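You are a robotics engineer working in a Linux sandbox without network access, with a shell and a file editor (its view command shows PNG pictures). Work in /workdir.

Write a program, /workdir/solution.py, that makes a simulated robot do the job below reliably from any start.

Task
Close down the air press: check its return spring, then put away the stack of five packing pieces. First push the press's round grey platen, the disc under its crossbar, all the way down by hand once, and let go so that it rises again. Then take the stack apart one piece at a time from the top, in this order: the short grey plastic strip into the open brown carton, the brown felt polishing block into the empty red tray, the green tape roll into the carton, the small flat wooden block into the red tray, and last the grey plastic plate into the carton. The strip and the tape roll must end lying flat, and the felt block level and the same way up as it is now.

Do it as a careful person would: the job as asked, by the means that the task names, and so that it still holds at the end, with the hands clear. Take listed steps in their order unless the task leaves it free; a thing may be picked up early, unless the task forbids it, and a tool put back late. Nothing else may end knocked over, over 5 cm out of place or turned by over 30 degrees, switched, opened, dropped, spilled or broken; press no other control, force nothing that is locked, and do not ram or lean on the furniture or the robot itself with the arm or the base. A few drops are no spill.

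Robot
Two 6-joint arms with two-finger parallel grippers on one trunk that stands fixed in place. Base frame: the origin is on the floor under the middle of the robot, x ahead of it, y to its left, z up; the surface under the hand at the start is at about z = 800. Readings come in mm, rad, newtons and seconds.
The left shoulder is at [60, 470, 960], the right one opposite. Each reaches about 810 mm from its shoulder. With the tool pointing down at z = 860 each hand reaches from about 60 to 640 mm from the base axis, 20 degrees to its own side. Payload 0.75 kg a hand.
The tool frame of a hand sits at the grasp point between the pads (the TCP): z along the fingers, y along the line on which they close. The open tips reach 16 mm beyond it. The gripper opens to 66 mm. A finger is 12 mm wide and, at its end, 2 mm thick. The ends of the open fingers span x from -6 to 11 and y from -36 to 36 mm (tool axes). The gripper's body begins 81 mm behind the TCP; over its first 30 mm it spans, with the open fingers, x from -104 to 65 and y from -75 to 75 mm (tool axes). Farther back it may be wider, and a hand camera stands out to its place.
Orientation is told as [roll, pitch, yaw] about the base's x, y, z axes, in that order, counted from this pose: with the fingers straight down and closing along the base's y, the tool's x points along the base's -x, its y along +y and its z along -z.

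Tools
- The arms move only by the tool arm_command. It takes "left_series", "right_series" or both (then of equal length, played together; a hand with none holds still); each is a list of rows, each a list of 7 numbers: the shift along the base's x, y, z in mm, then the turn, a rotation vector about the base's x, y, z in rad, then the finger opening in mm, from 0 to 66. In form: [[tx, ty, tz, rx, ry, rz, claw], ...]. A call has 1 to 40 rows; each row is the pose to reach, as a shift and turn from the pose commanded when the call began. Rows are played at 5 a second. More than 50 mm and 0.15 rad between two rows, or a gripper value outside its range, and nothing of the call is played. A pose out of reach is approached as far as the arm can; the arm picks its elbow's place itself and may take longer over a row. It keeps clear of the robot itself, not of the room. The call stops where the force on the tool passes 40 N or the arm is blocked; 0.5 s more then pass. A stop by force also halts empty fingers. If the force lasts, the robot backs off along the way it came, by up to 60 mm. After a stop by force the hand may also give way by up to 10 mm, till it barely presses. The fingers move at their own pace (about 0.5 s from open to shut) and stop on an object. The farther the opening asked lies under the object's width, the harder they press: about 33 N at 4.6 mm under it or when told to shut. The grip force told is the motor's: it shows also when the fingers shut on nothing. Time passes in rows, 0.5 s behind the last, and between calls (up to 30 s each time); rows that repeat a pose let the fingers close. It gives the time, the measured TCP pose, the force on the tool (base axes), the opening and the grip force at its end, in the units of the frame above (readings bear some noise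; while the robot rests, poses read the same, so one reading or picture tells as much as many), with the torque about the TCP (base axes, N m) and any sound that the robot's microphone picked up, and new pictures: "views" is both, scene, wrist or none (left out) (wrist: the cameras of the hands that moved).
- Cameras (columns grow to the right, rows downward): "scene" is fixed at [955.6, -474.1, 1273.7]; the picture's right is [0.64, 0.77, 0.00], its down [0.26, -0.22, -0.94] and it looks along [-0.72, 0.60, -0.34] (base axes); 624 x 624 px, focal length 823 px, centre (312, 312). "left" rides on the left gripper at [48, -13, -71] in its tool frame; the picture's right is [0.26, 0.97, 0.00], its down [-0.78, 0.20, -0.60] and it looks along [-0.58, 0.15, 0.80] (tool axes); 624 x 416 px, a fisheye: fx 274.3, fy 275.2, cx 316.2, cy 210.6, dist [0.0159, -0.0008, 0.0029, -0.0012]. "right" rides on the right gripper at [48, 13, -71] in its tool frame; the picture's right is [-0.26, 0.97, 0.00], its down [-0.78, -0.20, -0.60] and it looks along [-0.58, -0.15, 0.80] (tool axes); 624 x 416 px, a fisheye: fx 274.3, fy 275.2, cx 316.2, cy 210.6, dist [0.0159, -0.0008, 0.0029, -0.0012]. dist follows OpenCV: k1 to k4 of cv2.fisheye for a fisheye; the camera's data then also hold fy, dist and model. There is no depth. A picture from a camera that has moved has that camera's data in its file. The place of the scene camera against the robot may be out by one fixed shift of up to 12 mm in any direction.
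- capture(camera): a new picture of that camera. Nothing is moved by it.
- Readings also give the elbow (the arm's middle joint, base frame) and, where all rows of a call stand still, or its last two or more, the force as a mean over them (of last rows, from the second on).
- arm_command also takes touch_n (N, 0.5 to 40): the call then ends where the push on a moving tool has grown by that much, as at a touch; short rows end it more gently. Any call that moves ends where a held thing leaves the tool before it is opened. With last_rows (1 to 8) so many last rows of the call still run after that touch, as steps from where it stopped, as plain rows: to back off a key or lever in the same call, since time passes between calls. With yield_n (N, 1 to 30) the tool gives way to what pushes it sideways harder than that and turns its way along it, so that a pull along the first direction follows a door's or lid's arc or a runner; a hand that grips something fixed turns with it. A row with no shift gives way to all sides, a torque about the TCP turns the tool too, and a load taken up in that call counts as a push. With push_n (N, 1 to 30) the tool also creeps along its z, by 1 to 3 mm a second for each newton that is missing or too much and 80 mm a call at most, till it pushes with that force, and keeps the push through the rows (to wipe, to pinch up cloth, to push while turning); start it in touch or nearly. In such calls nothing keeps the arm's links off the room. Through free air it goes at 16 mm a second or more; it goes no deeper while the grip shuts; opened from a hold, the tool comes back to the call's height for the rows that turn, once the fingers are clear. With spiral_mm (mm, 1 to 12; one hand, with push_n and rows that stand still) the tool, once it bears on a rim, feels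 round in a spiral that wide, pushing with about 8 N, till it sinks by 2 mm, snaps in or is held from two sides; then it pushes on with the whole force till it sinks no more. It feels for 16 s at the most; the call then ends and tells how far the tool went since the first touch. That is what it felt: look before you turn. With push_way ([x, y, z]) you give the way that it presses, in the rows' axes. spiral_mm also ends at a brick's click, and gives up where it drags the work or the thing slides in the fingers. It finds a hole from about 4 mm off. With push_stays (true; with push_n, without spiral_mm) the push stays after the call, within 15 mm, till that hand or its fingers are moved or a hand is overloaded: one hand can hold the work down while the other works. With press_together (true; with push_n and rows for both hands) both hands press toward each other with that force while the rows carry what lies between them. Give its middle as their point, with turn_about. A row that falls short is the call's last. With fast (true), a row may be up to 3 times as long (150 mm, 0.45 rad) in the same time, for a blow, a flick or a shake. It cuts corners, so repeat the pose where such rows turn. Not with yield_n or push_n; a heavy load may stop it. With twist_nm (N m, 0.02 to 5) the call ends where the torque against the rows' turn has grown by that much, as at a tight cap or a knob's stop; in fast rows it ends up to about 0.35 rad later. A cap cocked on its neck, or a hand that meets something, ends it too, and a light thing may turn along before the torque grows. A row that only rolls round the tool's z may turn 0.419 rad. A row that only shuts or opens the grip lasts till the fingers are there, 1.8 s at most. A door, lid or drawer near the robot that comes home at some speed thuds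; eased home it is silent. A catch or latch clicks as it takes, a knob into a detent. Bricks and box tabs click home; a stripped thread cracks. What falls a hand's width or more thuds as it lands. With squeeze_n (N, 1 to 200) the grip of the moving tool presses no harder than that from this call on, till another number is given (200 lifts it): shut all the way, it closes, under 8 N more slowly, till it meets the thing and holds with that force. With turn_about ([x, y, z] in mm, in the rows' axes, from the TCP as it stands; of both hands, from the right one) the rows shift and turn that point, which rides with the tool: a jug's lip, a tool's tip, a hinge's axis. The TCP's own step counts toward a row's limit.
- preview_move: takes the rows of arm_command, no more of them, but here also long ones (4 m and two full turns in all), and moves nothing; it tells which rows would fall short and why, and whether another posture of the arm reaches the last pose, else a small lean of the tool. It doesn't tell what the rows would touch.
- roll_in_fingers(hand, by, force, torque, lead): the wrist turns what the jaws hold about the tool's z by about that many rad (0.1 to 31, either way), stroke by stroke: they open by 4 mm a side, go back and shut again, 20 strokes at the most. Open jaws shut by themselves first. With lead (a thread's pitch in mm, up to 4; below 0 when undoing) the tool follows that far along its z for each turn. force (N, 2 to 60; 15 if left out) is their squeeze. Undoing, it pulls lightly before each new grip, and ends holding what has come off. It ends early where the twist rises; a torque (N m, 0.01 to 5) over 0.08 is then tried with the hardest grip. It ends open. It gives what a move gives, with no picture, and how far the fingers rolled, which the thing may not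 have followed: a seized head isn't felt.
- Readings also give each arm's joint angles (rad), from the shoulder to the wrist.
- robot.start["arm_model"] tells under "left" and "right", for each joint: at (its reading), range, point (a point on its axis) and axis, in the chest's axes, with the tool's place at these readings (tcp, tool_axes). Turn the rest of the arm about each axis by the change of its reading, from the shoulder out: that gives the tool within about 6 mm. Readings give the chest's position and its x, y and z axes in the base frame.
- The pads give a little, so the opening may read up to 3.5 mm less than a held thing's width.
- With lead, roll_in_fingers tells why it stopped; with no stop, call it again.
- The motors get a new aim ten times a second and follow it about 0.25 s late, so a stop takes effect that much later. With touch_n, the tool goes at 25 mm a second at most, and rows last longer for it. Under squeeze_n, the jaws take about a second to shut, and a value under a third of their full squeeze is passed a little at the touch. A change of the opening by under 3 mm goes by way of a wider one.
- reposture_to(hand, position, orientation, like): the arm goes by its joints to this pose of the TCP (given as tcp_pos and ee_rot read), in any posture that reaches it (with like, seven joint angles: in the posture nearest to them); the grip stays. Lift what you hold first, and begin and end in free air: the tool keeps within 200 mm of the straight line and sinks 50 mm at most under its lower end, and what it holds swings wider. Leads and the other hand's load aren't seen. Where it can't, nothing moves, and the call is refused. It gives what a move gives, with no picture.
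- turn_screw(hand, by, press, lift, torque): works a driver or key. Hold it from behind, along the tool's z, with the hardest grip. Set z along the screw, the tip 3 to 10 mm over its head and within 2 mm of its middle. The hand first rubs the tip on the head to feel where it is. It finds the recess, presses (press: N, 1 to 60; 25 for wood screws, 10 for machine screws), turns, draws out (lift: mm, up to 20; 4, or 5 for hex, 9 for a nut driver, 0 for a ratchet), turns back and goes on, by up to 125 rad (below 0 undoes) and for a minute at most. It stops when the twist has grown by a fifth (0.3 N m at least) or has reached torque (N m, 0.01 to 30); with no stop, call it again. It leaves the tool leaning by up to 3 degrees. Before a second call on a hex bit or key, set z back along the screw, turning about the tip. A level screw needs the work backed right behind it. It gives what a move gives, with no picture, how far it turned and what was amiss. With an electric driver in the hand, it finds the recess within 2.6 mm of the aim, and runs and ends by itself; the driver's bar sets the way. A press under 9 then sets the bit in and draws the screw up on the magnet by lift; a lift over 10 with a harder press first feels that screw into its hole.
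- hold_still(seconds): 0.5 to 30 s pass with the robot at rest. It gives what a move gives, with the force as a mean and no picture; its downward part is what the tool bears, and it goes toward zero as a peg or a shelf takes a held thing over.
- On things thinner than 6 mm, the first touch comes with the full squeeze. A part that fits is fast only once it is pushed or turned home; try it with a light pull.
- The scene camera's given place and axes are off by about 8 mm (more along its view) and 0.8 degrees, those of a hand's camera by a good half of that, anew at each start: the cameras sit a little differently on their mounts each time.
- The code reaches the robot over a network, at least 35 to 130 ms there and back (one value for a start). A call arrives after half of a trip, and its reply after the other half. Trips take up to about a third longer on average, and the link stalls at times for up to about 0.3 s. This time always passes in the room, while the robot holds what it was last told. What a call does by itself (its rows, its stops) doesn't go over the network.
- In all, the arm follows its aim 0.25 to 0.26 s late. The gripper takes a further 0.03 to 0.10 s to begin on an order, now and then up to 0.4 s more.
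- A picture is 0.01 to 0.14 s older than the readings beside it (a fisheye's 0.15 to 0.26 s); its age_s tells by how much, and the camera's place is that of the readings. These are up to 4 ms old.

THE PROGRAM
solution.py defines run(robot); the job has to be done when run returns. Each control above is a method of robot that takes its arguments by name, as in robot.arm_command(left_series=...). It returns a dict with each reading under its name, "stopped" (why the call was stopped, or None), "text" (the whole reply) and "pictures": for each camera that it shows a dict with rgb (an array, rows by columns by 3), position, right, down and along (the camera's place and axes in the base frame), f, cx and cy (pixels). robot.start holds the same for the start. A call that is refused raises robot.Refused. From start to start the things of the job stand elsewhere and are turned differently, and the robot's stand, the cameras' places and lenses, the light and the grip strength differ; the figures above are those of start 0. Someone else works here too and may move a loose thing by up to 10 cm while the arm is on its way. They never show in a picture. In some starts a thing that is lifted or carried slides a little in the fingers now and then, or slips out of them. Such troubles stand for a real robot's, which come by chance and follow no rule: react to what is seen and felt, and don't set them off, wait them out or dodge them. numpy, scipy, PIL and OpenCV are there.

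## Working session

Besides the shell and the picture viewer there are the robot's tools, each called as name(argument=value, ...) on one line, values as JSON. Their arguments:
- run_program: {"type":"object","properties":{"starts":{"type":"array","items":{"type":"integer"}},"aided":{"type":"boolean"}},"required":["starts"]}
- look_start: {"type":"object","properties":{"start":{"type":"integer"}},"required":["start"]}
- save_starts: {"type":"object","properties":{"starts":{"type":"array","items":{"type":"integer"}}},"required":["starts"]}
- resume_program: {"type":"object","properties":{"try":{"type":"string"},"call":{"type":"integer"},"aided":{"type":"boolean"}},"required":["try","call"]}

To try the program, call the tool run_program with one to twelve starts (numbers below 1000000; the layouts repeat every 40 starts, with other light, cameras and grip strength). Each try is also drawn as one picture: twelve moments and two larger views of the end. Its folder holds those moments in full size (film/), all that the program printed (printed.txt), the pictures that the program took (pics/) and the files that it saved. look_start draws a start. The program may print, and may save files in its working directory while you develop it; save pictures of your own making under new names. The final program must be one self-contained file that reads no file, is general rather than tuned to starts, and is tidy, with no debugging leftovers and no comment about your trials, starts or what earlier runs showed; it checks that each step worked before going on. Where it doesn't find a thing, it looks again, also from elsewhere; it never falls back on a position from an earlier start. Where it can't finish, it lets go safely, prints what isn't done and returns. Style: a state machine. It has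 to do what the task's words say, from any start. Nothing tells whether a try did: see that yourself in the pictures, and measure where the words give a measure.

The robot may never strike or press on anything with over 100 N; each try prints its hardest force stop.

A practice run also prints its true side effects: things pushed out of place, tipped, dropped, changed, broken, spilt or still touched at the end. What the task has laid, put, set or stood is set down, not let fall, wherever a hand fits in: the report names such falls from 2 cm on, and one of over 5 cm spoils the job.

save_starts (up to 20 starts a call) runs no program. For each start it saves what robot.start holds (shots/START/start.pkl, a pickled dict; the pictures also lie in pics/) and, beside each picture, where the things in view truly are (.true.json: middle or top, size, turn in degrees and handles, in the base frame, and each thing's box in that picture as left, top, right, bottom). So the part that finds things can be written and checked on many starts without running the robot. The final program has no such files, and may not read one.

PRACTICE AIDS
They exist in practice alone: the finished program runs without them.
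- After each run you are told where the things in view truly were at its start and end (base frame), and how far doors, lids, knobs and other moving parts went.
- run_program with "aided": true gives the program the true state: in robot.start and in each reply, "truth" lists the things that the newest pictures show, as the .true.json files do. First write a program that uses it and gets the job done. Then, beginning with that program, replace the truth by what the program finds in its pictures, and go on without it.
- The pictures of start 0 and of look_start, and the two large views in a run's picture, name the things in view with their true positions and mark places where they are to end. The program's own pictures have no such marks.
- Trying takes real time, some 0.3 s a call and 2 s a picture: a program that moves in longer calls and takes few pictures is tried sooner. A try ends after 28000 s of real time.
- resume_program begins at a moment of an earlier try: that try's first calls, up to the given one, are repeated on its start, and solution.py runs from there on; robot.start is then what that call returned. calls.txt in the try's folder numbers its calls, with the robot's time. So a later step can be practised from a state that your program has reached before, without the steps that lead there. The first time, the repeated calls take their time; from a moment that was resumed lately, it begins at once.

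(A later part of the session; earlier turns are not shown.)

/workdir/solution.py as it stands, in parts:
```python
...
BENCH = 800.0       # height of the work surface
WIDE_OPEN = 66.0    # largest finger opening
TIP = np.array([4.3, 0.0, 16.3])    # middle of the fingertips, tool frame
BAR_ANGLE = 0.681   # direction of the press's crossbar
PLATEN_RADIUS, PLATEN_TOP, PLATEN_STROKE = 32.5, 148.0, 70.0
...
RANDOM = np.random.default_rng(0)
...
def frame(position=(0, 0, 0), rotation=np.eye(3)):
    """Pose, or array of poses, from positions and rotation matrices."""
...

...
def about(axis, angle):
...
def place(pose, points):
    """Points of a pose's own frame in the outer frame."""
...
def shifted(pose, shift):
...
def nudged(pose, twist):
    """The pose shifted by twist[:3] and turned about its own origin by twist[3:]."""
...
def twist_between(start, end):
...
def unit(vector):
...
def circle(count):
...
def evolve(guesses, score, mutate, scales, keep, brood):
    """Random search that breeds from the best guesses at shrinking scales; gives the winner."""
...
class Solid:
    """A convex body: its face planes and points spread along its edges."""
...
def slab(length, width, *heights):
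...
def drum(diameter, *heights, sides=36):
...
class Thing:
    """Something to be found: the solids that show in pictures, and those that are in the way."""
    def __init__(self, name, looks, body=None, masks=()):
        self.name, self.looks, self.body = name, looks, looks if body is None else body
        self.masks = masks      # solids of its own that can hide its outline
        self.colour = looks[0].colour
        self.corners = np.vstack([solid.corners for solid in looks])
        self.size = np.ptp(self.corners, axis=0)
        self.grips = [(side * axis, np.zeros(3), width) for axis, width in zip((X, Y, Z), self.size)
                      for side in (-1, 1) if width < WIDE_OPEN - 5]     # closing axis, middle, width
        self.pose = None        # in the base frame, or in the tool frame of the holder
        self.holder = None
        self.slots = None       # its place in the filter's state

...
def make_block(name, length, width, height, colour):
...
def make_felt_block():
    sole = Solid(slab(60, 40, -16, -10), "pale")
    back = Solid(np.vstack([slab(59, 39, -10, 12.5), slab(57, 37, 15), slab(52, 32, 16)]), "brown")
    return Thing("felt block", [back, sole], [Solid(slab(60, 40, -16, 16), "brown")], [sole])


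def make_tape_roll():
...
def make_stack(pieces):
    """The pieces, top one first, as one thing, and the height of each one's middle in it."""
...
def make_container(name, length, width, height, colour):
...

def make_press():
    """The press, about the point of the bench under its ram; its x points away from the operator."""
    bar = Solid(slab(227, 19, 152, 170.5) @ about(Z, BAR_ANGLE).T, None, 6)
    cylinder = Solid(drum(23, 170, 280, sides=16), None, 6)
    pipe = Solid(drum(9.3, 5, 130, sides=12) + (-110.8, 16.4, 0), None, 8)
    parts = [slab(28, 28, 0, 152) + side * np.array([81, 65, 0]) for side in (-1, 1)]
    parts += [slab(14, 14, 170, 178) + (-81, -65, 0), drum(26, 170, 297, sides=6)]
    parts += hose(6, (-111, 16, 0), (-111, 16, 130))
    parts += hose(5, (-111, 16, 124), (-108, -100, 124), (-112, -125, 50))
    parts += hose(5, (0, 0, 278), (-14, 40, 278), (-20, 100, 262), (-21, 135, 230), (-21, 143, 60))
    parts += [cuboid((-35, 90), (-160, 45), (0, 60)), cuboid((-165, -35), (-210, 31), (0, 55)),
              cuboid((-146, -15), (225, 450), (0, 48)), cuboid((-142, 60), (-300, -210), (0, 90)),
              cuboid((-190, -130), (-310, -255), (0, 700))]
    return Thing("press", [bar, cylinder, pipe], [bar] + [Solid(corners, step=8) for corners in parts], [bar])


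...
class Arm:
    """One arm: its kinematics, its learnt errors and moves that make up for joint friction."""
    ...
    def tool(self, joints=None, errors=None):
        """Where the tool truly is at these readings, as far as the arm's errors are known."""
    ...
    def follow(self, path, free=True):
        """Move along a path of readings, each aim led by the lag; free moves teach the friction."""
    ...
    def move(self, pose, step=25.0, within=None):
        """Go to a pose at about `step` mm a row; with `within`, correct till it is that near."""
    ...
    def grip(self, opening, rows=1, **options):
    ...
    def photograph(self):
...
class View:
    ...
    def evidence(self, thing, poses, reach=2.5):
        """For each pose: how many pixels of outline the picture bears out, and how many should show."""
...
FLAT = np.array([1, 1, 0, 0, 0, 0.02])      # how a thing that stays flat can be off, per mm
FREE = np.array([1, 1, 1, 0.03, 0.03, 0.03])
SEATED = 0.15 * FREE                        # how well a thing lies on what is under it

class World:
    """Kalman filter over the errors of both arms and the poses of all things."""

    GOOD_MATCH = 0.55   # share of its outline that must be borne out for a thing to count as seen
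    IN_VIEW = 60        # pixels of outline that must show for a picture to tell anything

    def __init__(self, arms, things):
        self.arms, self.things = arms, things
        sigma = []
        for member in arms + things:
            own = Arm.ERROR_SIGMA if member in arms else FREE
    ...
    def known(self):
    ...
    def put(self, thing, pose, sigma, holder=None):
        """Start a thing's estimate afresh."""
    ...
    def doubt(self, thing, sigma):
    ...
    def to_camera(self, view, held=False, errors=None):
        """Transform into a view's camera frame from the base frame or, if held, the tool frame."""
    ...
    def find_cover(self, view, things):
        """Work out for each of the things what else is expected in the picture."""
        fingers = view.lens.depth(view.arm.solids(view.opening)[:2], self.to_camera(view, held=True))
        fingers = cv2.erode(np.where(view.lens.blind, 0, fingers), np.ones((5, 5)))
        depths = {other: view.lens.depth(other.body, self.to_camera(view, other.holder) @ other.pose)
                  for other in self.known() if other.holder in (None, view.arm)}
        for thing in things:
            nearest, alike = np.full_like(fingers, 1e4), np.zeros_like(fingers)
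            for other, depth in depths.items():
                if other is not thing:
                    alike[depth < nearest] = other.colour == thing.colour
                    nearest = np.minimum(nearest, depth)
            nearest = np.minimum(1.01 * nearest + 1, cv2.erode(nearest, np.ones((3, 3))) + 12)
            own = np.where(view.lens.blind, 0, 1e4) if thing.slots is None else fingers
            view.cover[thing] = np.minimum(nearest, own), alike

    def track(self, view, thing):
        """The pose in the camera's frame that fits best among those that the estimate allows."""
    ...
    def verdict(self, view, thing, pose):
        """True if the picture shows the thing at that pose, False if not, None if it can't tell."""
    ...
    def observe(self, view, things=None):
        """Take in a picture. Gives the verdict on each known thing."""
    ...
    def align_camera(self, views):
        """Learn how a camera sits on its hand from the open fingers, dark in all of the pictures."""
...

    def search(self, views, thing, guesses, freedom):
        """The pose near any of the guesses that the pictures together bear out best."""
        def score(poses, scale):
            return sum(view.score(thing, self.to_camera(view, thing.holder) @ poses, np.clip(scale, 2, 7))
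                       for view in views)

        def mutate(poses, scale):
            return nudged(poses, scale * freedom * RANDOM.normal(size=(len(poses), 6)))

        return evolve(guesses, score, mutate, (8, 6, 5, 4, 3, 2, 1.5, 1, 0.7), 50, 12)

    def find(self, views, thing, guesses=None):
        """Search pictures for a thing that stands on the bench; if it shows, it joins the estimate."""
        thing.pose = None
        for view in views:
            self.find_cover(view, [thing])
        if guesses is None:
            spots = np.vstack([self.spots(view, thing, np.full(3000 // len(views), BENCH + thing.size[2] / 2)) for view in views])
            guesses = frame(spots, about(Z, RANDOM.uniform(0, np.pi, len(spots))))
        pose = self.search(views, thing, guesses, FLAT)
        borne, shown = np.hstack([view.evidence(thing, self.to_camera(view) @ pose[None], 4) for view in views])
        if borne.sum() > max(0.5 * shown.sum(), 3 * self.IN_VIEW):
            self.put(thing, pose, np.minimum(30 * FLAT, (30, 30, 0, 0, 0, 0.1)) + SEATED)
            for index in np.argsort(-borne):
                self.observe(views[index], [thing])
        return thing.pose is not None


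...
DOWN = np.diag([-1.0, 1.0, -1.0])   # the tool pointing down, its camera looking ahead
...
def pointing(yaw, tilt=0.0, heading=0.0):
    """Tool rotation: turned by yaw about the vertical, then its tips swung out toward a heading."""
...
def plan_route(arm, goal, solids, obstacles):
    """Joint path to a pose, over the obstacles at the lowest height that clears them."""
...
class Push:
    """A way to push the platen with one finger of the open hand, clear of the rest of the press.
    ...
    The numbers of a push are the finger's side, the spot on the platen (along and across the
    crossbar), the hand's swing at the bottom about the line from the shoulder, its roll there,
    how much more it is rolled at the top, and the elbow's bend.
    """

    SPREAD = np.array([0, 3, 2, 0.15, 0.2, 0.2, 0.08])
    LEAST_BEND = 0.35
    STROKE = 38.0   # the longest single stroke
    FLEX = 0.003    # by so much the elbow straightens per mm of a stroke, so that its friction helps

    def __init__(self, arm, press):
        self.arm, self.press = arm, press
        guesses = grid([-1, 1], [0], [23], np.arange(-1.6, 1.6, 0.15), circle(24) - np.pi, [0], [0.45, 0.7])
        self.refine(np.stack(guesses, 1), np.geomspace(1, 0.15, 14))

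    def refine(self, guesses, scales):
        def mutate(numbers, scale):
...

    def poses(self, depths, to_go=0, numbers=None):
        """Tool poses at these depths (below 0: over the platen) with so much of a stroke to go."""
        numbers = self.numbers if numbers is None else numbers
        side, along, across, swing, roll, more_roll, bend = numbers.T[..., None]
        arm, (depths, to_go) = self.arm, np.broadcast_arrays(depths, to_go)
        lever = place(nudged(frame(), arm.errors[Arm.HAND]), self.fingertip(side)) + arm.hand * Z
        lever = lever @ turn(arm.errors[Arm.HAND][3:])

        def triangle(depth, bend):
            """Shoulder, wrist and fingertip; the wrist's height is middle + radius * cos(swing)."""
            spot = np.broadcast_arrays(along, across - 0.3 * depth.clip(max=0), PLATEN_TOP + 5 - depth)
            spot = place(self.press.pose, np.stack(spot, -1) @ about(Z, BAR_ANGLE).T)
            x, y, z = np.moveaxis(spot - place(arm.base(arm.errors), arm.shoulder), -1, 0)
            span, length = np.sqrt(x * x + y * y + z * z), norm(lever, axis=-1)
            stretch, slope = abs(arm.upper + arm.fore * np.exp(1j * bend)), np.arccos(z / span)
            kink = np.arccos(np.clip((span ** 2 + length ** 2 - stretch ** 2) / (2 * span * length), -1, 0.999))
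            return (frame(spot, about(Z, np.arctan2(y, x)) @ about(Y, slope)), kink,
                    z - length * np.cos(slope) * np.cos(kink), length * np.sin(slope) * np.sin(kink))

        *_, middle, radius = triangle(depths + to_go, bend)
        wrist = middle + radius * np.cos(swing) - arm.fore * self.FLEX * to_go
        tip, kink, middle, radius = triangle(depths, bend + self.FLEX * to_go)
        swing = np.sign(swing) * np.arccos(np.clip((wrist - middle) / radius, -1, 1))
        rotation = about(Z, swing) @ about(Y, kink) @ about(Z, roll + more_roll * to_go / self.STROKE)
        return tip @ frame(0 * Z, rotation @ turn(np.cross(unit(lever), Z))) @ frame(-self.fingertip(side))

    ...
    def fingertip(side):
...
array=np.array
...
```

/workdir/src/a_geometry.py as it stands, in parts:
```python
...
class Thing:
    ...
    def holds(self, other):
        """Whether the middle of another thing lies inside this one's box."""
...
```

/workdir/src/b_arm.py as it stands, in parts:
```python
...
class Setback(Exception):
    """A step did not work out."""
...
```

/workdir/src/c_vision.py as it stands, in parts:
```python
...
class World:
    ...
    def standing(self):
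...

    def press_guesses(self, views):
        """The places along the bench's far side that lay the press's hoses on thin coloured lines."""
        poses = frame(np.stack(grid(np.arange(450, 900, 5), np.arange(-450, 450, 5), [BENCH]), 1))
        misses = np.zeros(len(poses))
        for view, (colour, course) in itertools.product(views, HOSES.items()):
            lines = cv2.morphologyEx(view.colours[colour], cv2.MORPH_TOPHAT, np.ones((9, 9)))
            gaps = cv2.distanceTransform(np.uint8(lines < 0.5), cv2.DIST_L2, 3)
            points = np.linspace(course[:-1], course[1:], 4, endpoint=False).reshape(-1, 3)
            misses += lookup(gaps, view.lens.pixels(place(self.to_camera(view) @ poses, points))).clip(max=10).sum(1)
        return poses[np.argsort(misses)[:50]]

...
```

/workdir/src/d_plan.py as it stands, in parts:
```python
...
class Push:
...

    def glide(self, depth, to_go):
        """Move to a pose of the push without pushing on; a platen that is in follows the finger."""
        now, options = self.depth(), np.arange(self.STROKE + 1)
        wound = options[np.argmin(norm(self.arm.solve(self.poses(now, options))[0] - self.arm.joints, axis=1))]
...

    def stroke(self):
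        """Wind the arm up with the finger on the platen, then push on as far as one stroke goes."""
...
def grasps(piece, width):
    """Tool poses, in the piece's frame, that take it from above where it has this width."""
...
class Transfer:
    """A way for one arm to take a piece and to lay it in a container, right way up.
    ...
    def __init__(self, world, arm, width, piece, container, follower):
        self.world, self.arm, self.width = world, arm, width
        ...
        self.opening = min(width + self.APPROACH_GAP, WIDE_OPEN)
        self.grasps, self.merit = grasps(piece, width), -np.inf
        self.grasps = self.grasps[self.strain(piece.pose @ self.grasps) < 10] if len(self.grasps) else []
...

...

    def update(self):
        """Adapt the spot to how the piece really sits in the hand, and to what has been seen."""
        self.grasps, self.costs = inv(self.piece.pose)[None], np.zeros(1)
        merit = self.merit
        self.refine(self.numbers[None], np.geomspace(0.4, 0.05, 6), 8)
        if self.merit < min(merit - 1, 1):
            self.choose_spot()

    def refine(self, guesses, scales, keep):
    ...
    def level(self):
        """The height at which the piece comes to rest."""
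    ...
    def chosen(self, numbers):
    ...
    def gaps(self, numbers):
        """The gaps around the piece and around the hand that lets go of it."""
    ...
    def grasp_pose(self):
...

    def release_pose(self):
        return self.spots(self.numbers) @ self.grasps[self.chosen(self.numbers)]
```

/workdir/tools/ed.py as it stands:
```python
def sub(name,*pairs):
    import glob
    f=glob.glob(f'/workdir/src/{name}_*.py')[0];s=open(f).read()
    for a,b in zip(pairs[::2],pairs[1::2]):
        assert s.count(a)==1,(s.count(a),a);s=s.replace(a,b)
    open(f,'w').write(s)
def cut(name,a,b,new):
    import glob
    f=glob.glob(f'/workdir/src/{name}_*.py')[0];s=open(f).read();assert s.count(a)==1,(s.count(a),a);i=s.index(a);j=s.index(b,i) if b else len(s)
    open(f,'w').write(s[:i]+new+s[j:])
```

```bash
cd /workdir && cat > tmp/e.py <<'EOF'
from ed import *
cut('c','    def search(self',None,'''    def resting_guesses(self, views, thing):
        """Poses behind pixels of the thing's colour, on the bench or at the height it last had."""
        guesses = []
        for view in views:
            count = 3000 // len(views)
            rests = thing.rests[RANDOM.integers(len(thing.rests), size=count)]
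            levels = RANDOM.choice([BENCH] + thing.levels, count)
            spots = self.spots(view, thing, levels + abs(rests[:, 2]) @ thing.size / 2)
            guesses.append(frame(spots, about(Z, RANDOM.uniform(0, 2 * np.pi, count)) @ rests))
        return np.concatenate(guesses)

    def search(self, views, thing, guesses, freedom=FLAT, scales=(8, 6, 5, 4, 3, 2, 1.5, 1, 0.7)):
        """The pose near any of the guesses that the pictures together bear out best."""
        def score(poses, scale):
            return sum(view.score(thing, self.to_camera(view, thing.holder) @ poses, np.clip(scale, 2, 7))
                       for view in views)

        def mutate(poses, scale):
            return nudged(poses, scale * freedom * RANDOM.normal(size=(len(poses), 6)))

        return evolve(guesses, score, mutate, scales, 50, 12)

    def find(self, views, thing, guesses):
        """Search pictures for a thing, from the poses that `guesses` gives; if it shows, it is known."""
        for view in views:
            self.find_cover(view, [thing])
        pose = self.search(views, thing, guesses(views, thing))
        borne, shown = np.hstack([view.evidence(thing, self.to_camera(view) @ pose[None], 4) for view in views])
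        if borne.sum() > max(0.5 * shown.sum(), 3 * self.IN_VIEW):
            self.put(thing, pose, FOUND)
            for index in np.argsort(-borne):
                self.observe(views[index], [thing])
        return thing.pose is not None

    def has_moved(self, view, thing):
        """Check whether a thing was pushed elsewhere; if so, follow it and all that went with it."""
        others = [other for other in self.standing() if norm((other.pose - thing.pose)[:2, 3]) < 55]
        self.find_cover(view, others)
        camera, here = self.to_camera(view), self.track(view, thing)
        borne, shown = np.ravel(view.evidence(thing, here[None]))
        if borne > max(0.85 * shown, self.IN_VIEW):
            return False
        shifts = RANDOM.normal(size=(4000, 6)) * (60, 60, 0, 0, 0, 0.3)
        there = camera @ self.search([view], thing, nudged(thing.pose, shifts))
        old, new = view.score(thing, np.array([here, there]), 2.5)
        if new < old + 0.15 * shown + 25 or not self.verdict(view, thing, there):
            return False
        motion = inv(camera) @ there @ inv(thing.pose)
        for other in others:
            old, new = view.score(other, camera @ [other.pose, motion @ other.pose], 4)
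            if new >= old:
                self.put(other, motion @ other.pose, FOUND)
        return True
''')
sub('c','''def press_guesses(self, views):''','''def press_guesses(self, views, _):''',
'''

class World:''','''FOUND = SEATED + (10, 10, 0, 0, 0, 0.08)    # how well a search places a thing


class World:''')
sub('a','''        self.pose = None        # in the base''','''        self.rests = about(X, [0.0])    # the ways in which it can lie
        self.levels = []        # heights, other than the bench's, at which it may lie
        self.pose = None        # in the base''',
'''    return Thing("felt block", [back, sole], [Solid(slab(60, 40, -16, 16), "brown")], [sole])''',
'''    block = Thing("felt block", [back, sole], [Solid(slab(60, 40, -16, 16), "brown")], [sole, back])
    block.rests = np.concatenate([about(X, circle(4)), about(Y, circle(4)[1::2])])
    return block''','''def make_press():''','''def make_platen():
    return Thing("platen", [Solid(drum(2 * PLATEN_RADIUS, PLATEN_TOP - 14, PLATEN_TOP), None, creased=True)])


def make_press():''')
EOF
PYTHONPATH=tools python tmp/e.py
cat > src/e_job.py <<'EOF'


# ------------------------------------------------------------------ the job

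class Job:
    """The state machine. Each state is a method that checks its own work and gives the next one."""

    SURVEY = [(290, 100, 1050, 0.0, 0.0), (270, 250, 1020, 0.7, 0.1), (330, 150, 1000, 1.5, 0.0),
              (280, -30, 1020, -0.8, 0.1), (340, 60, 1010, -0.2, 0.45)]     # x, y outward, z, yaw, tilt
    HOVER = 45.0        # height over a grasp from which it is checked
    PATIENCE = 6        # setbacks allowed in one step

    def __init__(self, robot):
        self.robot = robot
        self.arms = [Arm(robot, "right"), Arm(robot, "left")]
        self.press = make_press()
        tray = make_container("red tray", 150, 130, 32, "red")
        carton = make_container("carton", 118, 118, 45, "brown")
        self.steps = [(make_block("strip", 86, 18, 16, "grey"), carton), (make_felt_block(), tray),
                      (make_tape_roll(), carton), (make_block("wooden block", 43, 50, 8, "brown"), tray),
                      (make_block("plate", 87, 51, 15, "grey"), carton)]
        self.containers = [tray, carton]
        self.world = World(self.arms, self.containers + [piece for piece, _ in self.steps] + [self.press])
        self.arm = self.push = self.transfer = None
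        self.pushed, self.setbacks, self.complaints = False, 0, []

    def run(self):
        state = self.survey
        while state:
            try:
                state = state()
            except (Setback, self.robot.Refused) as trouble:
                print(f"Setback in '{state.__name__}': {trouble}")
                self.setbacks += 1
                state = self.recover if self.setbacks < self.PATIENCE + 3 else None
        undone = ["the platen is not pushed all the way down"] * (not self.pushed) + self.complaints
        undone += [f"the {piece.name} is not laid in the {container.name}" for piece, container in self.steps]
        print("Not done: " + "; ".join(undone) + "." if undone else "The job is done.")

    # ---- moves and looks that the states share

    def held(self):
        return next((thing for thing in self.world.known() if thing.holder), None)

    def travel(self, pose, claw=None, arm=None):
        arm, held = arm or self.arm, self.held()
        solids = arm.solids(max(arm.opening, claw or 0))
        if held and held.holder is arm:
            solids = solids + [Solid(place(held.pose, held.body[0].corners), step=100)]
        arm.follow(plan_route(arm, pose, solids, self.world.standing()), claw)

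    def park(self, arm):
        pose = frame((250, 450 * arm.side, 1100), DOWN)
        if norm((arm.tool() - pose)[:3, 3]) > 40:
            self.travel(pose, arm=arm)

    def use(self, arm):
        self.arm = arm
        for other in self.arms:
            if other is not arm:
                self.park(other)

    def look(self, *wanted):
        """Take in a picture, which must show the wanted things. Tells whether one has moved."""
        view, held = self.arm.photograph(), self.held()
        if held:
            if not self.transfer.is_gripped():
                raise Setback(f"the {held.name} is not in the hand")
            self.world.doubt(held, SLIP)
        moved = [self.world.has_moved(view, thing) for thing in wanted if thing is not held]
        verdicts = self.world.observe(view)
        for thing in wanted:
            if not verdicts.get(thing):
                if thing is not held:
                    self.world.forget(thing)
                raise Setback(f"the {thing.name} is not seen where it should be")
        return any(moved)

    # ---- finding things

    def survey(self):
        """Look over the bench with each hand in turn, till all is found and both are calibrated."""
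        world, views = self.world, []
        for arm in self.arms:
            if arm.calibrated and not self.missing():
                continue
            self.use(arm)
            own, elsewhere = [], min(self.setbacks, 1) * RANDOM.uniform(-1, 1, 3) * (40, 60, 0)
            for x, y, z, yaw, tilt in self.SURVEY:
                rotation = pointing(-arm.side * yaw, tilt, -0.3 * arm.side)
                self.travel(frame(elsewhere + (x, arm.side * y, z), rotation), WIDE_OPEN)
                own.append(arm.photograph())
            if not arm.calibrated:
                world.align_camera(own)
                if not world.known():
                    any(world.find([view], thing, world.resting_guesses) for thing in self.containers for view in own)
                arm.calibrated = world.calibrate(own, self.containers)
            views += own * arm.calibrated
            if views:
                self.find_missing(views)
        if self.missing() or not all(arm.calibrated for arm in self.arms):
            raise Setback("not found: " + ", ".join(thing.name for thing in self.missing() or self.containers))
        return self.next_step

    def missing(self):
        needed = {thing for step in self.steps for thing in step} | {self.press}
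        return [thing for thing in self.world.things if thing.pose is None and thing in needed]

    def find_missing(self, views):
        world = self.world
        for thing in self.containers + [self.press]:
            if thing.pose is None:
                world.find(views, thing, world.press_guesses if thing is self.press else world.resting_guesses)
        pieces = [piece for piece, _ in self.steps]
        for top in range(min(2, len(pieces) - 1)):     # the stack, with or without its top piece
            stack, heights = make_stack(pieces[top:])
            if all(piece.pose is None for piece in pieces[top:]):
                pose = world.locate(views, stack, world.resting_guesses)
                for piece, height in zip(pieces[top:], heights if pose is not None else ()):
                    world.put(piece, shifted(pose, height * Z), FOUND / 3)
        for piece in pieces[::-1]:
            if piece.pose is None:
                world.find(views, piece, world.resting_guesses)

    def next_step(self):
        if not self.pushed:
            return self.approach_platen
        return self.choose_grasp if self.steps else self.finish

    # ---- the press

    def approach_platen(self):
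        push = self.push = max((Push(arm, self.press) for arm in self.arms), key=lambda push: push.merit)
        self.use(push.arm)
        self.travel(push.stand_off(90), WIDE_OPEN)
        self.look(self.press)
        push.update()
        self.arm.move(push.stand_off(8), 10)
        self.look(self.press)
        push.update()
        self.arm.move(push.poses([-9], push.STROKE)[0], 8, within=2.5)
        return self.push_platen

    def push_platen(self):
        """Stroke on until the platen is at the end of its travel."""
        deepest = 0
        for _ in range(14):
            try:
                self.push.stroke()
            except Blocked:
                continue
            depth = self.push.depth()
            if not self.push.is_bearing():
                raise Setback("the finger is not on the platen")
            if depth > PLATEN_STROKE - 0.5 or PLATEN_STROKE - 6 < depth < deepest + 1.5:
                self.pushed, self.setbacks = True, 0
                return self.release_platen
            deepest = depth
        raise Setback("the platen does not go all the way down")

    def release_platen(self):
        self.push.withdraw()
        self.look(self.press)
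        self.arm.move(self.push.stand_off(90), 12)
        self.push = None
        return self.next_step

    # ---- the stack

    def choose_grasp(self):
        (piece, container), *later = self.steps
        follower = next((other for other, target in later if target is container), None)
        self.transfer = max((Transfer(self.world, arm, width, piece, container, follower)
                             for arm in self.arms for width in {grip[2] for grip in piece.grips}),
                            key=lambda transfer: transfer.merit - 0.1 * transfer.width)
        if self.transfer.merit < -15:
            raise Setback(f"no way is found to bring the {piece.name} into the {container.name}")
        self.use(self.transfer.arm)
        return self.reach

    def reach(self):
        transfer, piece = self.transfer, self.transfer.piece
        self.travel(shifted(transfer.grasp_pose(), self.HOVER * Z), transfer.opening)
        self.world.doubt(piece, 3 * FLAT)
        if self.look(piece):
            return self.choose_grasp
        self.arm.move(shifted(transfer.grasp_pose(), (min(piece.size[2], 24) + 6) * Z), 10, within=2.5)
        self.world.doubt(piece, FLAT)
        if self.look(piece):
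            return self.choose_grasp
        return self.grasp

    def grasp(self):
        arm, piece = self.arm, self.transfer.piece
        arm.move(self.transfer.grasp_pose(), 6, within=1.5)
        arm.grip(self.transfer.width - 8, rows=5)
        if not self.transfer.is_gripped():
            raise Setback(f"the fingers did not close on the {piece.name}")
        self.transfer.origin = piece.pose
        self.world.put(piece, inv(arm.tool()) @ piece.pose, FREE, holder=arm)
        return self.lift

    def lift(self):
        self.arm.move(shifted(self.arm.tool(), 22 * Z), 6)
        self.look(self.transfer.piece)
        self.transfer.update()
        return self.carry

    def carry(self):
        transfer = self.transfer
        for _ in range(5):
            if transfer.merit < -12:
                break
            self.travel(transfer.hover_pose())
            self.look(transfer.container, transfer.piece)
            transfer.update()
            if norm(twist_between(self.arm.tool(), transfer.hover_pose()) / FREE) < 12:
                return self.set_down
        raise Setback(f"no room is found in the {transfer.container.name}")

    def set_down(self):
        arm, transfer, piece = self.arm, self.transfer, self.transfer.piece
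        arm.move(transfer.hover_pose(), 8, within=2.5)
        arm.move(shifted(transfer.release_pose(), 6 * Z), 6)
        self.look(transfer.container, piece)
        transfer.update()
        arm.move(transfer.release_pose(), 4, within=2.5)
        self.let_go()
        return self.inspect

    def let_go(self):
        arm, piece = self.arm, self.held()
        self.world.put(piece, arm.tool() @ piece.pose, 2 * FREE)
        arm.grip(self.transfer.width + Transfer.RELEASE_GAP, rows=4)
        arm.move(shifted(arm.tool(), 65 * Z), 9)

    def inspect(self):
        piece, container = self.steps[0]
        self.look(container, piece)
        if not container.holds(piece) or piece.pose[2, 2] < np.cos(0.5 if self.transfer.on_top else 0.13):
            raise Setback(f"the {piece.name} does not lie flat in the {container.name}")
        self.steps.pop(0)
        self.setbacks = 0
        return self.next_step

    # ---- setbacks and the end

    def recover(self):
        """Free the hand, laying back what it holds, and then look over the bench again."""
        arm, held = self.arm, self.held()
        if self.push:
            push, self.push = self.push, None
            push.withdraw()
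            arm.move(push.stand_off(90), 12)
        elif held and self.transfer.is_gripped():
            back = self.transfer.origin @ inv(held.pose)
            self.travel(shifted(back, 22 * Z))
            arm.move(back, 5, within=2.5)
            self.let_go()
        else:
            if held:
                self.world.forget(held)
            arm.grip(arm.opening + Transfer.RELEASE_GAP)
            arm.move(shifted(arm.tool(), max(BENCH + 140 - arm.tool()[2, 3], 5) * Z), 10)
        return self.survey if self.setbacks < self.PATIENCE else self.finish

    def finish(self):
        for arm in sorted(self.arms, key=lambda arm: arm is not self.arm):
            self.park(arm)


def run(robot):
    Job(robot).run()
EOF
cat > tmp/e.py <<'EOF'
from ed import *
cut('c','    def find(self','    def has_moved','''    def locate(self, views, thing, guesses):
        """Search pictures for a thing, from the poses that `guesses` gives. Gives its pose or None."""
        for view in views:
            self.find_cover(view, [thing])
        pose = self.search(views, thing, guesses(views, thing))
        borne, shown = sum(np.ravel(view.evidence(thing, self.to_camera(view) @ pose[None], 4)) for view in views)
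        return pose if borne > max(0.5 * shown, 3 * self.IN_VIEW) else None

    def find(self, views, thing, guesses):
        """Locate a thing and take it into the estimate."""
        pose = self.locate(views, thing, guesses)
        if pose is not None:
            self.put(thing, pose, FOUND * (3, 3, 1, 1, 1, 1))
            self.calibrate(views, [thing])
        return pose is not None

    def calibrate(self, views, things):
        """Take in those of the things that are known, clearest picture first; tells if they showed."""
        def clearness(view):
            self.find_cover(view, things)
            return sum(view.evidence(thing, self.to_camera(view) @ thing.pose[None])[1][0] for thing in things)

        things = [thing for thing in things if thing.pose is not None]
        views = sorted(views, key=clearness, reverse=True) if things else []
        return sum(any(self.observe(view, things).values()) for view in views) >= 2

    def forget(self, thing):
        thing.pose = thing.holder = None

''')
sub('c','''own = np.where(view.lens.blind, 0, 1e4) if thing.slots is None else fingers''','''own = np.where(view.lens.blind, 0, 1e4) if thing.name == "fingers" else fingers''',
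'''FOUND = SEATED''','''SLIP = np.array([2, 0.3, 2, 0.015, 0.06, 0.015])    # how a piece can shift in the fingers
FOUND = SEATED''')
sub('d','''    def poses(self''','''    def update(self):
        """Adapt the push to what has been seen."""
        self.refine(self.numbers[None], np.geomspace(0.4, 0.1, 12))

    def stand_off(self, distance):
        return self.poses([-35], self.STROKE)[0] @ frame(-distance * Z)

    def poses(self''','''    def glide(self''','''    def is_bearing(self):
        """Whether the finger bears the spring."""
        reach = unit(self.arm.reach(self.arm.joints))
        return self.arm.force @ unit(Z - reach[2] * reach) > 12 and self.depth() < PLATEN_STROKE + 7

    def withdraw(self):
        if self.depth() > -20:
            self.glide(max(self.depth() - self.STROKE, -5), self.STROKE)
            self.glide(-35, self.STROKE)

    def glide(self''','''    def release_pose(self):
        return self.spots(self.numbers) @ self.grasps[self.chosen(self.numbers)]
''','''    def release_pose(self):
        return self.spots(self.numbers) @ self.grasps[self.chosen(self.numbers)]

    def hover_pose(self):
        return shifted(self.release_pose(), (self.container.top() + 12 - self.level()) * Z)

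    def is_gripped(self):
        return -5 < self.arm.opening - self.width < 7
''','''        self.grasps, self.merit = grasps(piece, width), -np.inf''','''        self.grasps, self.merit, self.origin = grasps(piece, width), -np.inf, piece.pose''','FLEX = 0.003 ','FLEX = 0.0025')
EOF
PYTHONPATH=tools python tmp/e.py
cat > src/z_debug.py <<'EOF'


# ---- development only
import pickle, time, traceback, builtins
np.set_printoptions(precision=1, suppress=True, linewidth=200)
LOG = []; JOB = []; SNAP = {}
class Spy:
    def __init__(s, robot):
        s.r = robot; s.start = robot.start; s.Refused = robot.Refused; LOG.append(dict(robot.start, call='start'))
    def __getattr__(s, name):
        def f(**k):
            r = getattr(s.r, name)(**k); LOG.append(dict(r, call=name, args=k))
            if r['stopped'] or 'reach' in r['text']: say('STOP', (r['stopped'] or 'reach')[:130].replace('the force on the tool passed its limit','F').split('(the read')[0], len(k.get('left_series', k.get('right_series', ()))))
            for l in r['text'].split('\n'):
                if 'sound' in l or 'heard' in l: say('SOUND', l[:100])
            if r.get('pictures') and JOB: snap('pre')
            return r
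        return f
NOTES = open('notes.txt', 'w')
def say(*a): builtins.print(len(LOG) - 1, *a, file=NOTES, flush=True)
def print(*a): say('PRINT', *a)
def snap(key):
    w = JOB[0].world
    SNAP[len(LOG) - 1, key] = dict(cov=w.cov.copy(), errors=[a.errors.copy() for a in w.arms], cast=[a.lens.cast for a in w.arms], last=[a.last_look for a in w.arms], poses=[t.pose for t in w.things], holders=[t.holder and t.holder.name for t in w.things], steps=len(JOB[0].steps))
def wrap(cls, name, after):
    f = getattr(cls, name)
    @functools.wraps(f)
    def g(s, *a, **k):
        r = f(s, *a, **k); after(s, r, *a); return r
    setattr(cls, name, g)
def brief(P): return 'None' if P is None else '%s y%.0f t%.0f' % (P[:3, 3], np.degrees(np.arctan2(P[1, 0], P[0, 0])), np.degrees(np.arccos(min(P[2, 2], 1))))
DEG = np.array([1, 1, 1, 57.3, 57.3, 57.3])
wrap(Job, '__init__', lambda s, r, *a: JOB.append(s))
wrap(Job, 'survey', lambda s, r: say('survey', '; '.join(t.name[:5] + brief(t.pose) for t in s.world.things[:3] + s.world.things[-1:]), 't%.0f' % LOG[-1]['time']))
wrap(World, 'locate', lambda s, r, v, t, g: say('locate', t.name, len(v), brief(r), '' if r is None else sum(np.ravel(u.evidence(t, s.to_camera(u) @ r[None], 4)) for u in v).round()))
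wrap(World, 'has_moved', lambda s, r, v, t: r and say('MOVED', t.name, brief(t.pose)))
def _obs(s, r, v, things=None):
    snap('post')
    if things is None: say(' look', ' '.join('%s%s%.0f/%.0f' % ((t.name[:2], ':' if r[t] else '!') + tuple(np.ravel(v.evidence(t, (s.to_camera(v, t.holder) @ t.pose)[None])))) for t in r), *[twist_between(GRIP[0], t.pose) * DEG for t in s.things if t.holder])
wrap(World, 'observe', _obs)
wrap(Job, 'approach_platen', lambda s, r: say('push', s.arm.name, '%.1f' % s.push.merit, s.push.numbers * [1, 1, 1, 57, 57, 57, 100]))
def _bear(p, r, *x):
    a = p.arm; u = unit(a.reach(a.joints)); o = place(inv(p.press.pose) @ a.tool(), p.fingertip(p.numbers[0])) @ about(Z, BAR_ANGLE)
    say(' d%.1f at %.0f,%.0f F%.0f,%.0f' % (p.depth(), *o[:2], u @ a.force, unit(Z - u[2] * u) @ a.force))
wrap(Push, 'bear', _bear)
wrap(Job, 'choose_grasp', lambda s, r: say('PLAN', s.transfer.piece.name, s.arm.name, 'w%d m%.1f' % (s.transfer.width, s.transfer.merit), brief(s.transfer.grasp_pose() @ frame(rotation=DOWN))))
GRIP = [None]
def _grasp(s, r):
    t = s.transfer; GRIP[0] = t.piece.pose; say(' grasp w%.1f' % s.arm.opening, 'miss', place(s.arm.tool(), TIP) - place(t.origin @ t.grasps[t.chosen(t.numbers)], TIP))
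wrap(Job, 'grasp', _grasp)
wrap(Job, 'inspect', lambda s, r: say(' laid', brief(s.transfer.piece.pose), 'off', twist_between(s.transfer.spots(s.transfer.numbers), s.transfer.piece.pose) * DEG, 'gaps', np.ravel(s.transfer.gaps(s.transfer.numbers[None])), 't%.0f' % LOG[-1]['time']))
real_run = run
def run(robot):
    try: real_run(Spy(robot))
    except Exception: say(traceback.format_exc()); builtins.print(traceback.format_exc())
    finally: pickle.dump(LOG, open('log.pkl', 'wb')); pickle.dump(SNAP, open('snap.pkl', 'wb'))
EOF
cat > b.sh <<'EOF'
#!/bin/sh
cd /workdir; cat src/[a-y]_*.py src/z_debug.py > solution.py; python -m py_compile solution.py
EOF
chmod +x b.sh; ./b.sh; df -h /workdir | tail -1
```

```text
/dev/vda        252G  2.0G   80G   3% /
```

run_program(starts=[0])

```text
start 0: the program ran to its end; ended at 625 s after 252 calls; force stops 25, the hardest at 55 N; side effects: none; picture: runs/026_start0/film.png
truly, at the start (base frame, mm): press platen middle [651.0, -43.0, 946.0], slid to -0.0 (shut 0.0, open 70.0); short grey plastic strip middle [360.0, -30.0, 882.0], turned -90.0 degrees; coaster carton middle [411.0, 162.0, 822.0], turned 75.0 degrees; felt polishing block middle [360.0, -30.0, 858.0], turned -90.0 degrees; red parts tray middle [310.0, -171.0, 816.0], turned -10.0 degrees; insulating tape middle [360.0, -30.0, 832.0], turned -90.0 degrees; wooden packing piece middle [360.0, -30.0, 819.0], turned -90.0 degrees; grey plastic plate middle [360.0, -30.0, 807.0], turned -90.0 degrees; clamp pad middle [527.0, -134.0, 830.0], slid to -0.0 (shut 0.0, open 30.0); pine blank middle [572.0, 247.0, 834.0], turned -88.0 degrees; pine blank middle [571.0, 247.0, 822.0], turned -88.0 degrees; pine blank middle [572.0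, 247.0, 810.0], turned -90.0 degrees; fittings drawer middle [356.0, 43.0, 675.0], slid to 0.0 (shut 0.0, open 340.0)
truly, at the end (base frame, mm): press platen middle [651.0, -43.0, 946.0], slid to -0.0 (shut 0.0, open 70.0); short grey plastic strip middle [405.0, 179.0, 812.0], turned 15.0 degrees; coaster carton middle [411.0, 162.0, 822.0], turned 75.0 degrees; felt polishing block middle [333.0, -158.0, 820.0], turned 122.0 degrees; red parts tray middle [308.0, -167.0, 816.0], turned -10.0 degrees; insulating tape middle [424.0, 136.0, 813.0], turned -79.0 degrees; wooden packing piece middle [279.0, -181.0, 808.0], turned 123.0 degrees; grey plastic plate middle [415.0, 155.0, 830.0], turned -105.0 degrees; clear acrylic offcut middle [444.0, -404.0, 755.0], turned -108.0 degrees; mill door middle [474.0, -773.0, 1110.0], turned to 0.0 degrees (shut 0.0, open 110.0); long grey plastic bar middle [520.0, -481.0, 809.0], turned -90.0 degrees; pine blank middle [569.0, 362.0, 834.0], turned -89.0 degrees; cork scrap middle [607.0, -387.0, 879.0], turned -90.0 degrees; cork pad middle [565.0, 515.0, 811.0], turned -90.0 degrees; pine blank middle [570.0, 364.0, 822.0], turned -90.0 degrees
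truly, parts that move: press platen slides from 0 (shut) to 70 (open) mm: -0 at the start, -0 to 70 on the way, -0 at the end; clamp pad slides from 0 (shut) to 30 (open) mm: -0 at the start, -0 to -0 on the way, -0 at the end; fittings drawer slides from 0 (shut) to 340 (open) mm: 0 at the start, 0 to 0 on the way, 0 at the end; transfer pusher slides from 0 (shut) to 122 (open) mm: -0 at the start, -0 to -0 on the way, -0 at the end; mill door turns from 0 (shut) to 110 (open) degrees: 0 at the start, 0 to 0 on the way, 0 at the end; black vacuum lever turns from -25 (shut) to 25 (open) degrees: -25 at the start, -25 to -25 on the way, -25 at the end; yellow clamp lever turns from -25 (shut) to 25 (open) degrees: -25 at the start, -25 to -25 on the way, -25 at the end
```

```bash
cd /workdir; cat $(ls -d runs/* | tail -1)/notes.txt
```

```text
11 locate red tray 1 [ 295.7 -182.   816. ] y172 t0 [417. 417.]
11 locate carton 5 [427.  157.2 822.5] y75 t0 [809. 809.]
11 locate press 5 [661.3 -52.9 800. ] y43 t0 [1889. 2206.]
11 locate stack 5 [377.8 -41.  845. ] y-91 t0 [2015. 2762.]
22 survey red t[ 318.3 -172.8  816. ] y170 t0; carto[418.8 162.1 822.5] y75 t0; strip[377.8 -41.  882. ] y-91 t0; press[638.2 -42.7 800. ] y47 t0 t80
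26  look pr:660/1098
28 MOVED press [664.7 -45.2 800. ] y39 t0
28  look pr:893/1369
33 push right -0.3 [  -1.    -4.    23.8  -44.5 -151.4   16.6   45.3]
34  d-0.5 at -4,25 F24,13
35  d25.0 at -4,25 F5,30
36  d12.4 at -3,21 F23,19
37 STOP stopped in row 3 (right hand): F at 40 N  13
38  d8.6 at -4,22 F30,11
39 STOP stopped in row 12 (right hand): F at 44 N  12
40  d11.5 at -3,25 F2,21
41 STOP stopped in row 4 (right hand): F at 49 N  13
42  d8.1 at -4,25 F32,4
43  d26.3 at -5,26 F23,34
44 STOP stopped in row 2 (right hand): F at 42 N  7
45  d12.5 at -3,26 F-7,22
46 STOP stopped in row 10 (right hand): F at 49 N  12
47  d12.4 at -3,26 F18,16
48 STOP stopped in row 12 (right hand): F at 51 N  12
49  d11.4 at -3,26 F18,19
50 STOP stopped in row 4 (right hand): F at 40 N  13
51  d6.4 at -3,25 F20,11
52 STOP stopped in row 3 (right hand): F at 40 N  12
53  d1.9 at -4,26 F13,10
54  d25.0 at -5,27 F11,33
55  d11.4 at -5,22 F24,18
56 STOP stopped in row 12 (right hand): F at 50 N  13
57  d12.1 at -4,25 F13,17
58 STOP stopped in row 3 (right hand): F at 40 N  13
59  d7.8 at -4,25 F-10,4
60 STOP stopped in row 13 (right hand): F at 45 N  13
60 PRINT Setback in 'push_platen': the platen does not go all the way down
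61  d-1.9 at -3,24 F12,1
62  d-36.2 at -2,33 F24,-9
63 survey red t[ 321.7 -171.4  816. ] y170 t0; carto[420.4 164.1 822.5] y75 t0; strip[377.8 -41.  882. ] y-91 t0; press[660.4 -44.6 800. ] y39 t0 t178
65 MOVED press [656.9 -42.1 800. ] y-1 t0
65  look pr:747/807
67  look pr:759/850
72 push right -2.9 [ -1.    5.3  20.9 -40.3  59.8  12.1  35.6]
73  d-0.4 at 4,25 F27,12
74  d43.5 at 0,21 F-1,23
75  d30.3 at 4,24 F1,24
76 STOP stopped in row 11 (right hand): F at 50 N  11
77  d38.8 at 4,20 F17,24
78 STOP stopped in row 4 (right hand): F at 47 N  10
79  d28.8 at 5,21 F17,18
80 STOP stopped in row 3 (right hand): F at 40 N  12
81  d19.6 at 5,19 F-20,11
82 STOP stopped in row 4 (right hand): F at 40 N  14
83  d16.8 at 5,20 F-22,15
84 STOP stopped in row 3 (right hand): F at 40 N  13
85  d15.2 at 4,21 F-26,10
86  d64.8 at -2,18 F-3,26
87  d50.8 at 2,13 F5,27
88 STOP stopped in row 2 (right hand): F at 48 N  7
89  d34.6 at 4,14 F12,25
90 STOP stopped in row 3 (right hand): F at 46 N  12
91  d25.4 at 4,14 F36,14
92 STOP stopped in row 11 (right hand): F at 40 N  12
93  d39.4 at 3,13 F9,26
94 STOP stopped in row 6 (right hand): F at 45 N  9
95  d35.0 at 4,14 F11,25
96 STOP stopped in row 3 (right hand): F at 55 N  12
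97  d26.2 at 4,13 F-18,20
98 STOP stopped in row 7 (right hand): F at 40 N  12
99  d31.3 at 4,13 F11,22
100 STOP stopped in row 8 (right hand): F at 44 N  12
100 PRINT Setback in 'push_platen': the platen does not go all the way down
101  d25.4 at 2,13 F8,10
102  d-34.6 at 8,32 F1,-8
103 survey red t[ 322.1 -171.5  816. ] y170 t0; carto[421.  164.  822.5] y75 t0; strip[377.8 -41.  882. ] y-91 t0; press[656. -41. 800.] y-1 t0 t267
107  look pr:937/1049
109  look pr:999/1074
110 push left 7.9 [   1.     4.5   22.5   31.5 -144.5  -34.    72.2]
111  d-2.3 at 3,24 F22,12
112  d41.4 at 3,25 F-3,27
113 STOP stopped in row 4 (left hand): F at 40 N  7
114  d32.3 at 3,24 F-7,21
115 SOUND heard: thud
115  d72.4 at 2,26 F-7,33
116 STOP stopped in row 4 (left hand): F at 42 N  7
116 PRINT Setback in 'release_platen': stopped in row 4 (left hand): the force on the tool passed its limit at 42 N (the readings are from after the stop); the commanded pose is now the measured one
117  d49.2 at 2,26 F6,12
118  d-45.9 at 5,27 F7,-9
119 survey red t[ 322.1 -172.4  816. ] y170 t0; carto[420.7 163.4 822.5] y75 t0; strip[377.8 -41.  882. ] y-91 t0; press[656.7 -42.  800. ] y-0 t0 t323
119 PLAN strip left w18 m4.1 [377.8 -39.  895.9] y-91 t26
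120 STOP reach 40
121 STOP reach 7
122  look re:149/160 ca:277/297 st:80/105 fe:34/69 pr:719/812
126  look re:202/221 st:304/454 fe:325/383 ta:108/113 pr:302/362
133  grasp w17.0 miss [-1.3  1.3 -2.4]
135  look re:146/151 st!53/350 fe:419/511 ta:172/172 pr:362/442 [0. 0. 0. 0. 0. 0.]
135 PRINT Setback in 'lift': the strip is not seen where it should be
140 survey red t[ 325.7 -179.5  816. ] y170 t0; carto[426.9 154.6 822.5] y75 t0; strip[370.3 -41.8 881.3] y-87 t0; press[665.2 -51.6 800.1] y-0 t0 t366
140 PLAN strip left w18 m4.3 [370.4 -42.2 894.8] y-87 t17
142  look re:237/262 st:327/384 fe:316/408 ta:106/114 pl!6/61 pr:300/329
144  look re:227/248 st:340/461 fe:360/440 ta:109/157 pl:62/85 pr:305/357
147  grasp w17.0 miss [-1.2  1.2  0.9]
149  look re:117/138 st:263/374 fe:399/460 ta:153/171 pl:55/70 pr:342/384 [ 0.6  0.7  3.1 -2.6 -5.2  0.7]
151  look ca:459/462 st:303/367 pr:125/206 [ 1.   0.9  3.4 -2.1 -6.4  1. ]
155  look ca:580/588 st:348/367 [ 1.   0.9  3.6 -2.  -6.8  1.1]
159  look ca:528/532 st:358/362 pr:93/173
159  laid [423.8 172.6 811.1] y15 t3 off [-1.4 -2.3  0.5  1.3  2.9  0.4] gaps [6.8 7.9] t403
160 PLAN felt block right w40 m8.3 [376.3 -41.4 866.3] y-90 t0
162  look re:284/296 fe:535/557 ta:130/151 pl:105/179 pr:58/89
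164  look re:282/291 fe:586/603 ta:142/151 pl:117/179 pr:38/75
168  grasp w38.8 miss [0.5 2.1 1.3]
170  look re:189/189 fe:654/690 ta:180/192 pl:118/189 pr:46/78 [-0.   0.5 -0.   1.2  2.2  0.4]
173  look re:442/482 ca:85/85 fe:658/690 ta:89/91 pr!60/147 [-0.   0.4 -0.1  1.2  2.6  0.4]
177  look re:604/647 fe:654/697 ta:107/110 pr!13/86 [-0.4  0.2  0.2  1.2  1.9  0.8]
183  look re:605/632 fe:457/484 ta:84/84 pr!60/125
183  laid [ 352.3 -168.6  819.6] y123 t2 off [-2.6 -0.4  1.1 -0.7 -2.   0.3] gaps [10.2 10.8] t462
184 PLAN tape roll left w12 m4.7 [352.6 -29.1 843. ] y88 t9
187  look re:123/141 ca:124/124 ta:349/349 pl:180/214
191  look re:115/134 ca:144/165 ta:382/382 pl:190/231
197  grasp w13.9 miss [0.7 0.9 1.2]
199  look re:115/136 ca!70/145 ta:402/407 pl:173/183 [-3.   1.2 -0.7  0.  -0.5  0.1]
201  look ca:435/473 ta:402/407 [-2.8  1.2 -0.8  0.  -0.1  0.2]
204  look ca:697/704 st:42/72 ta:391/391 [-2.9  1.1 -0.9  0.3 -1.4  0.2]
210 STOP reach 6
212  look ca:567/596 st!55/117 ta:286/286
212  laid [441.5 130.5 814.8] y-85 t0 off [-1.7 -0.6  2.6  0.2 -0.2 -0.2] gaps [5.2 8.9] t519
213 PLAN wooden block right w43 m8.6 [371.3 -40.8 832.8] y179 t9
216  look re:169/205 ca:201/202 st:68/74 fe:264/412 wo:381/384 pl:236/336
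218  look re:128/142 ca:151/156 fe:52/190 wo:456/472 pl:251/406
220  grasp w41.8 miss [-1.3  0.  -0.2]
222  look re:134/151 ca:164/172 fe:149/285 wo:365/396 pl!126/319 [-1.1 -0.4  0.7  0.4  0.3  0.9]
224 MOVED red tray [ 327.  -174.4  816. ] y170 t0
224  look re:735/739 ca!0/61 fe:194/214 wo:385/423 [-0.4 -0.2  0.2  0.1 -0.6  0.7]
227  look re:811/811 fe:278/558 wo:422/422 [-0.5 -0.2  0.2 -0.1 -0.6  0.6]
231 MOVED red tray [ 325.2 -171.   816.2] y170 t0
231  look re:716/716 fe:438/458 wo:330/330 pl:62/78
231  laid [ 296.2 -184.   808.1] y123 t0 off [ 1.4 -2.6  1.3  0.2 -0.2  0.6] gaps [10.4 10.7] t571
232 PLAN plate left w51 m6.2 [377.4 -30.1 819.2] y90 t9
235  look re:92/118 ca:164/183 st:93/97 pl:545/604
237  look re:73/107 ca:102/125 st:70/80 pl:560/652
240  grasp w50.3 miss [-0.8 -0.7 -1.1]
242  look re:74/111 ca:72/113 pl:515/657 [-0.4  0.9 -0.6 -0.   0.1 -0.5]
244  look ca:557/580 ta:101/103 pl:566/657 [-0.5  0.9 -0.6  0.   0.  -0.4]
247  look ca:645/651 ta:130/192 pl:591/657 [-0.5  1.  -0.5  0.1 -0.3 -0.3]
251  look ca:620/637 st:58/91 ta:111/139 pl:447/475
251  laid [433.  149.8 830.4] y-105 t0 off [-1.2 -0.6 -1.7 -0.2 -0.4 -0. ] gaps [8.9 9. ] t618
252 PRINT The job is done.
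```

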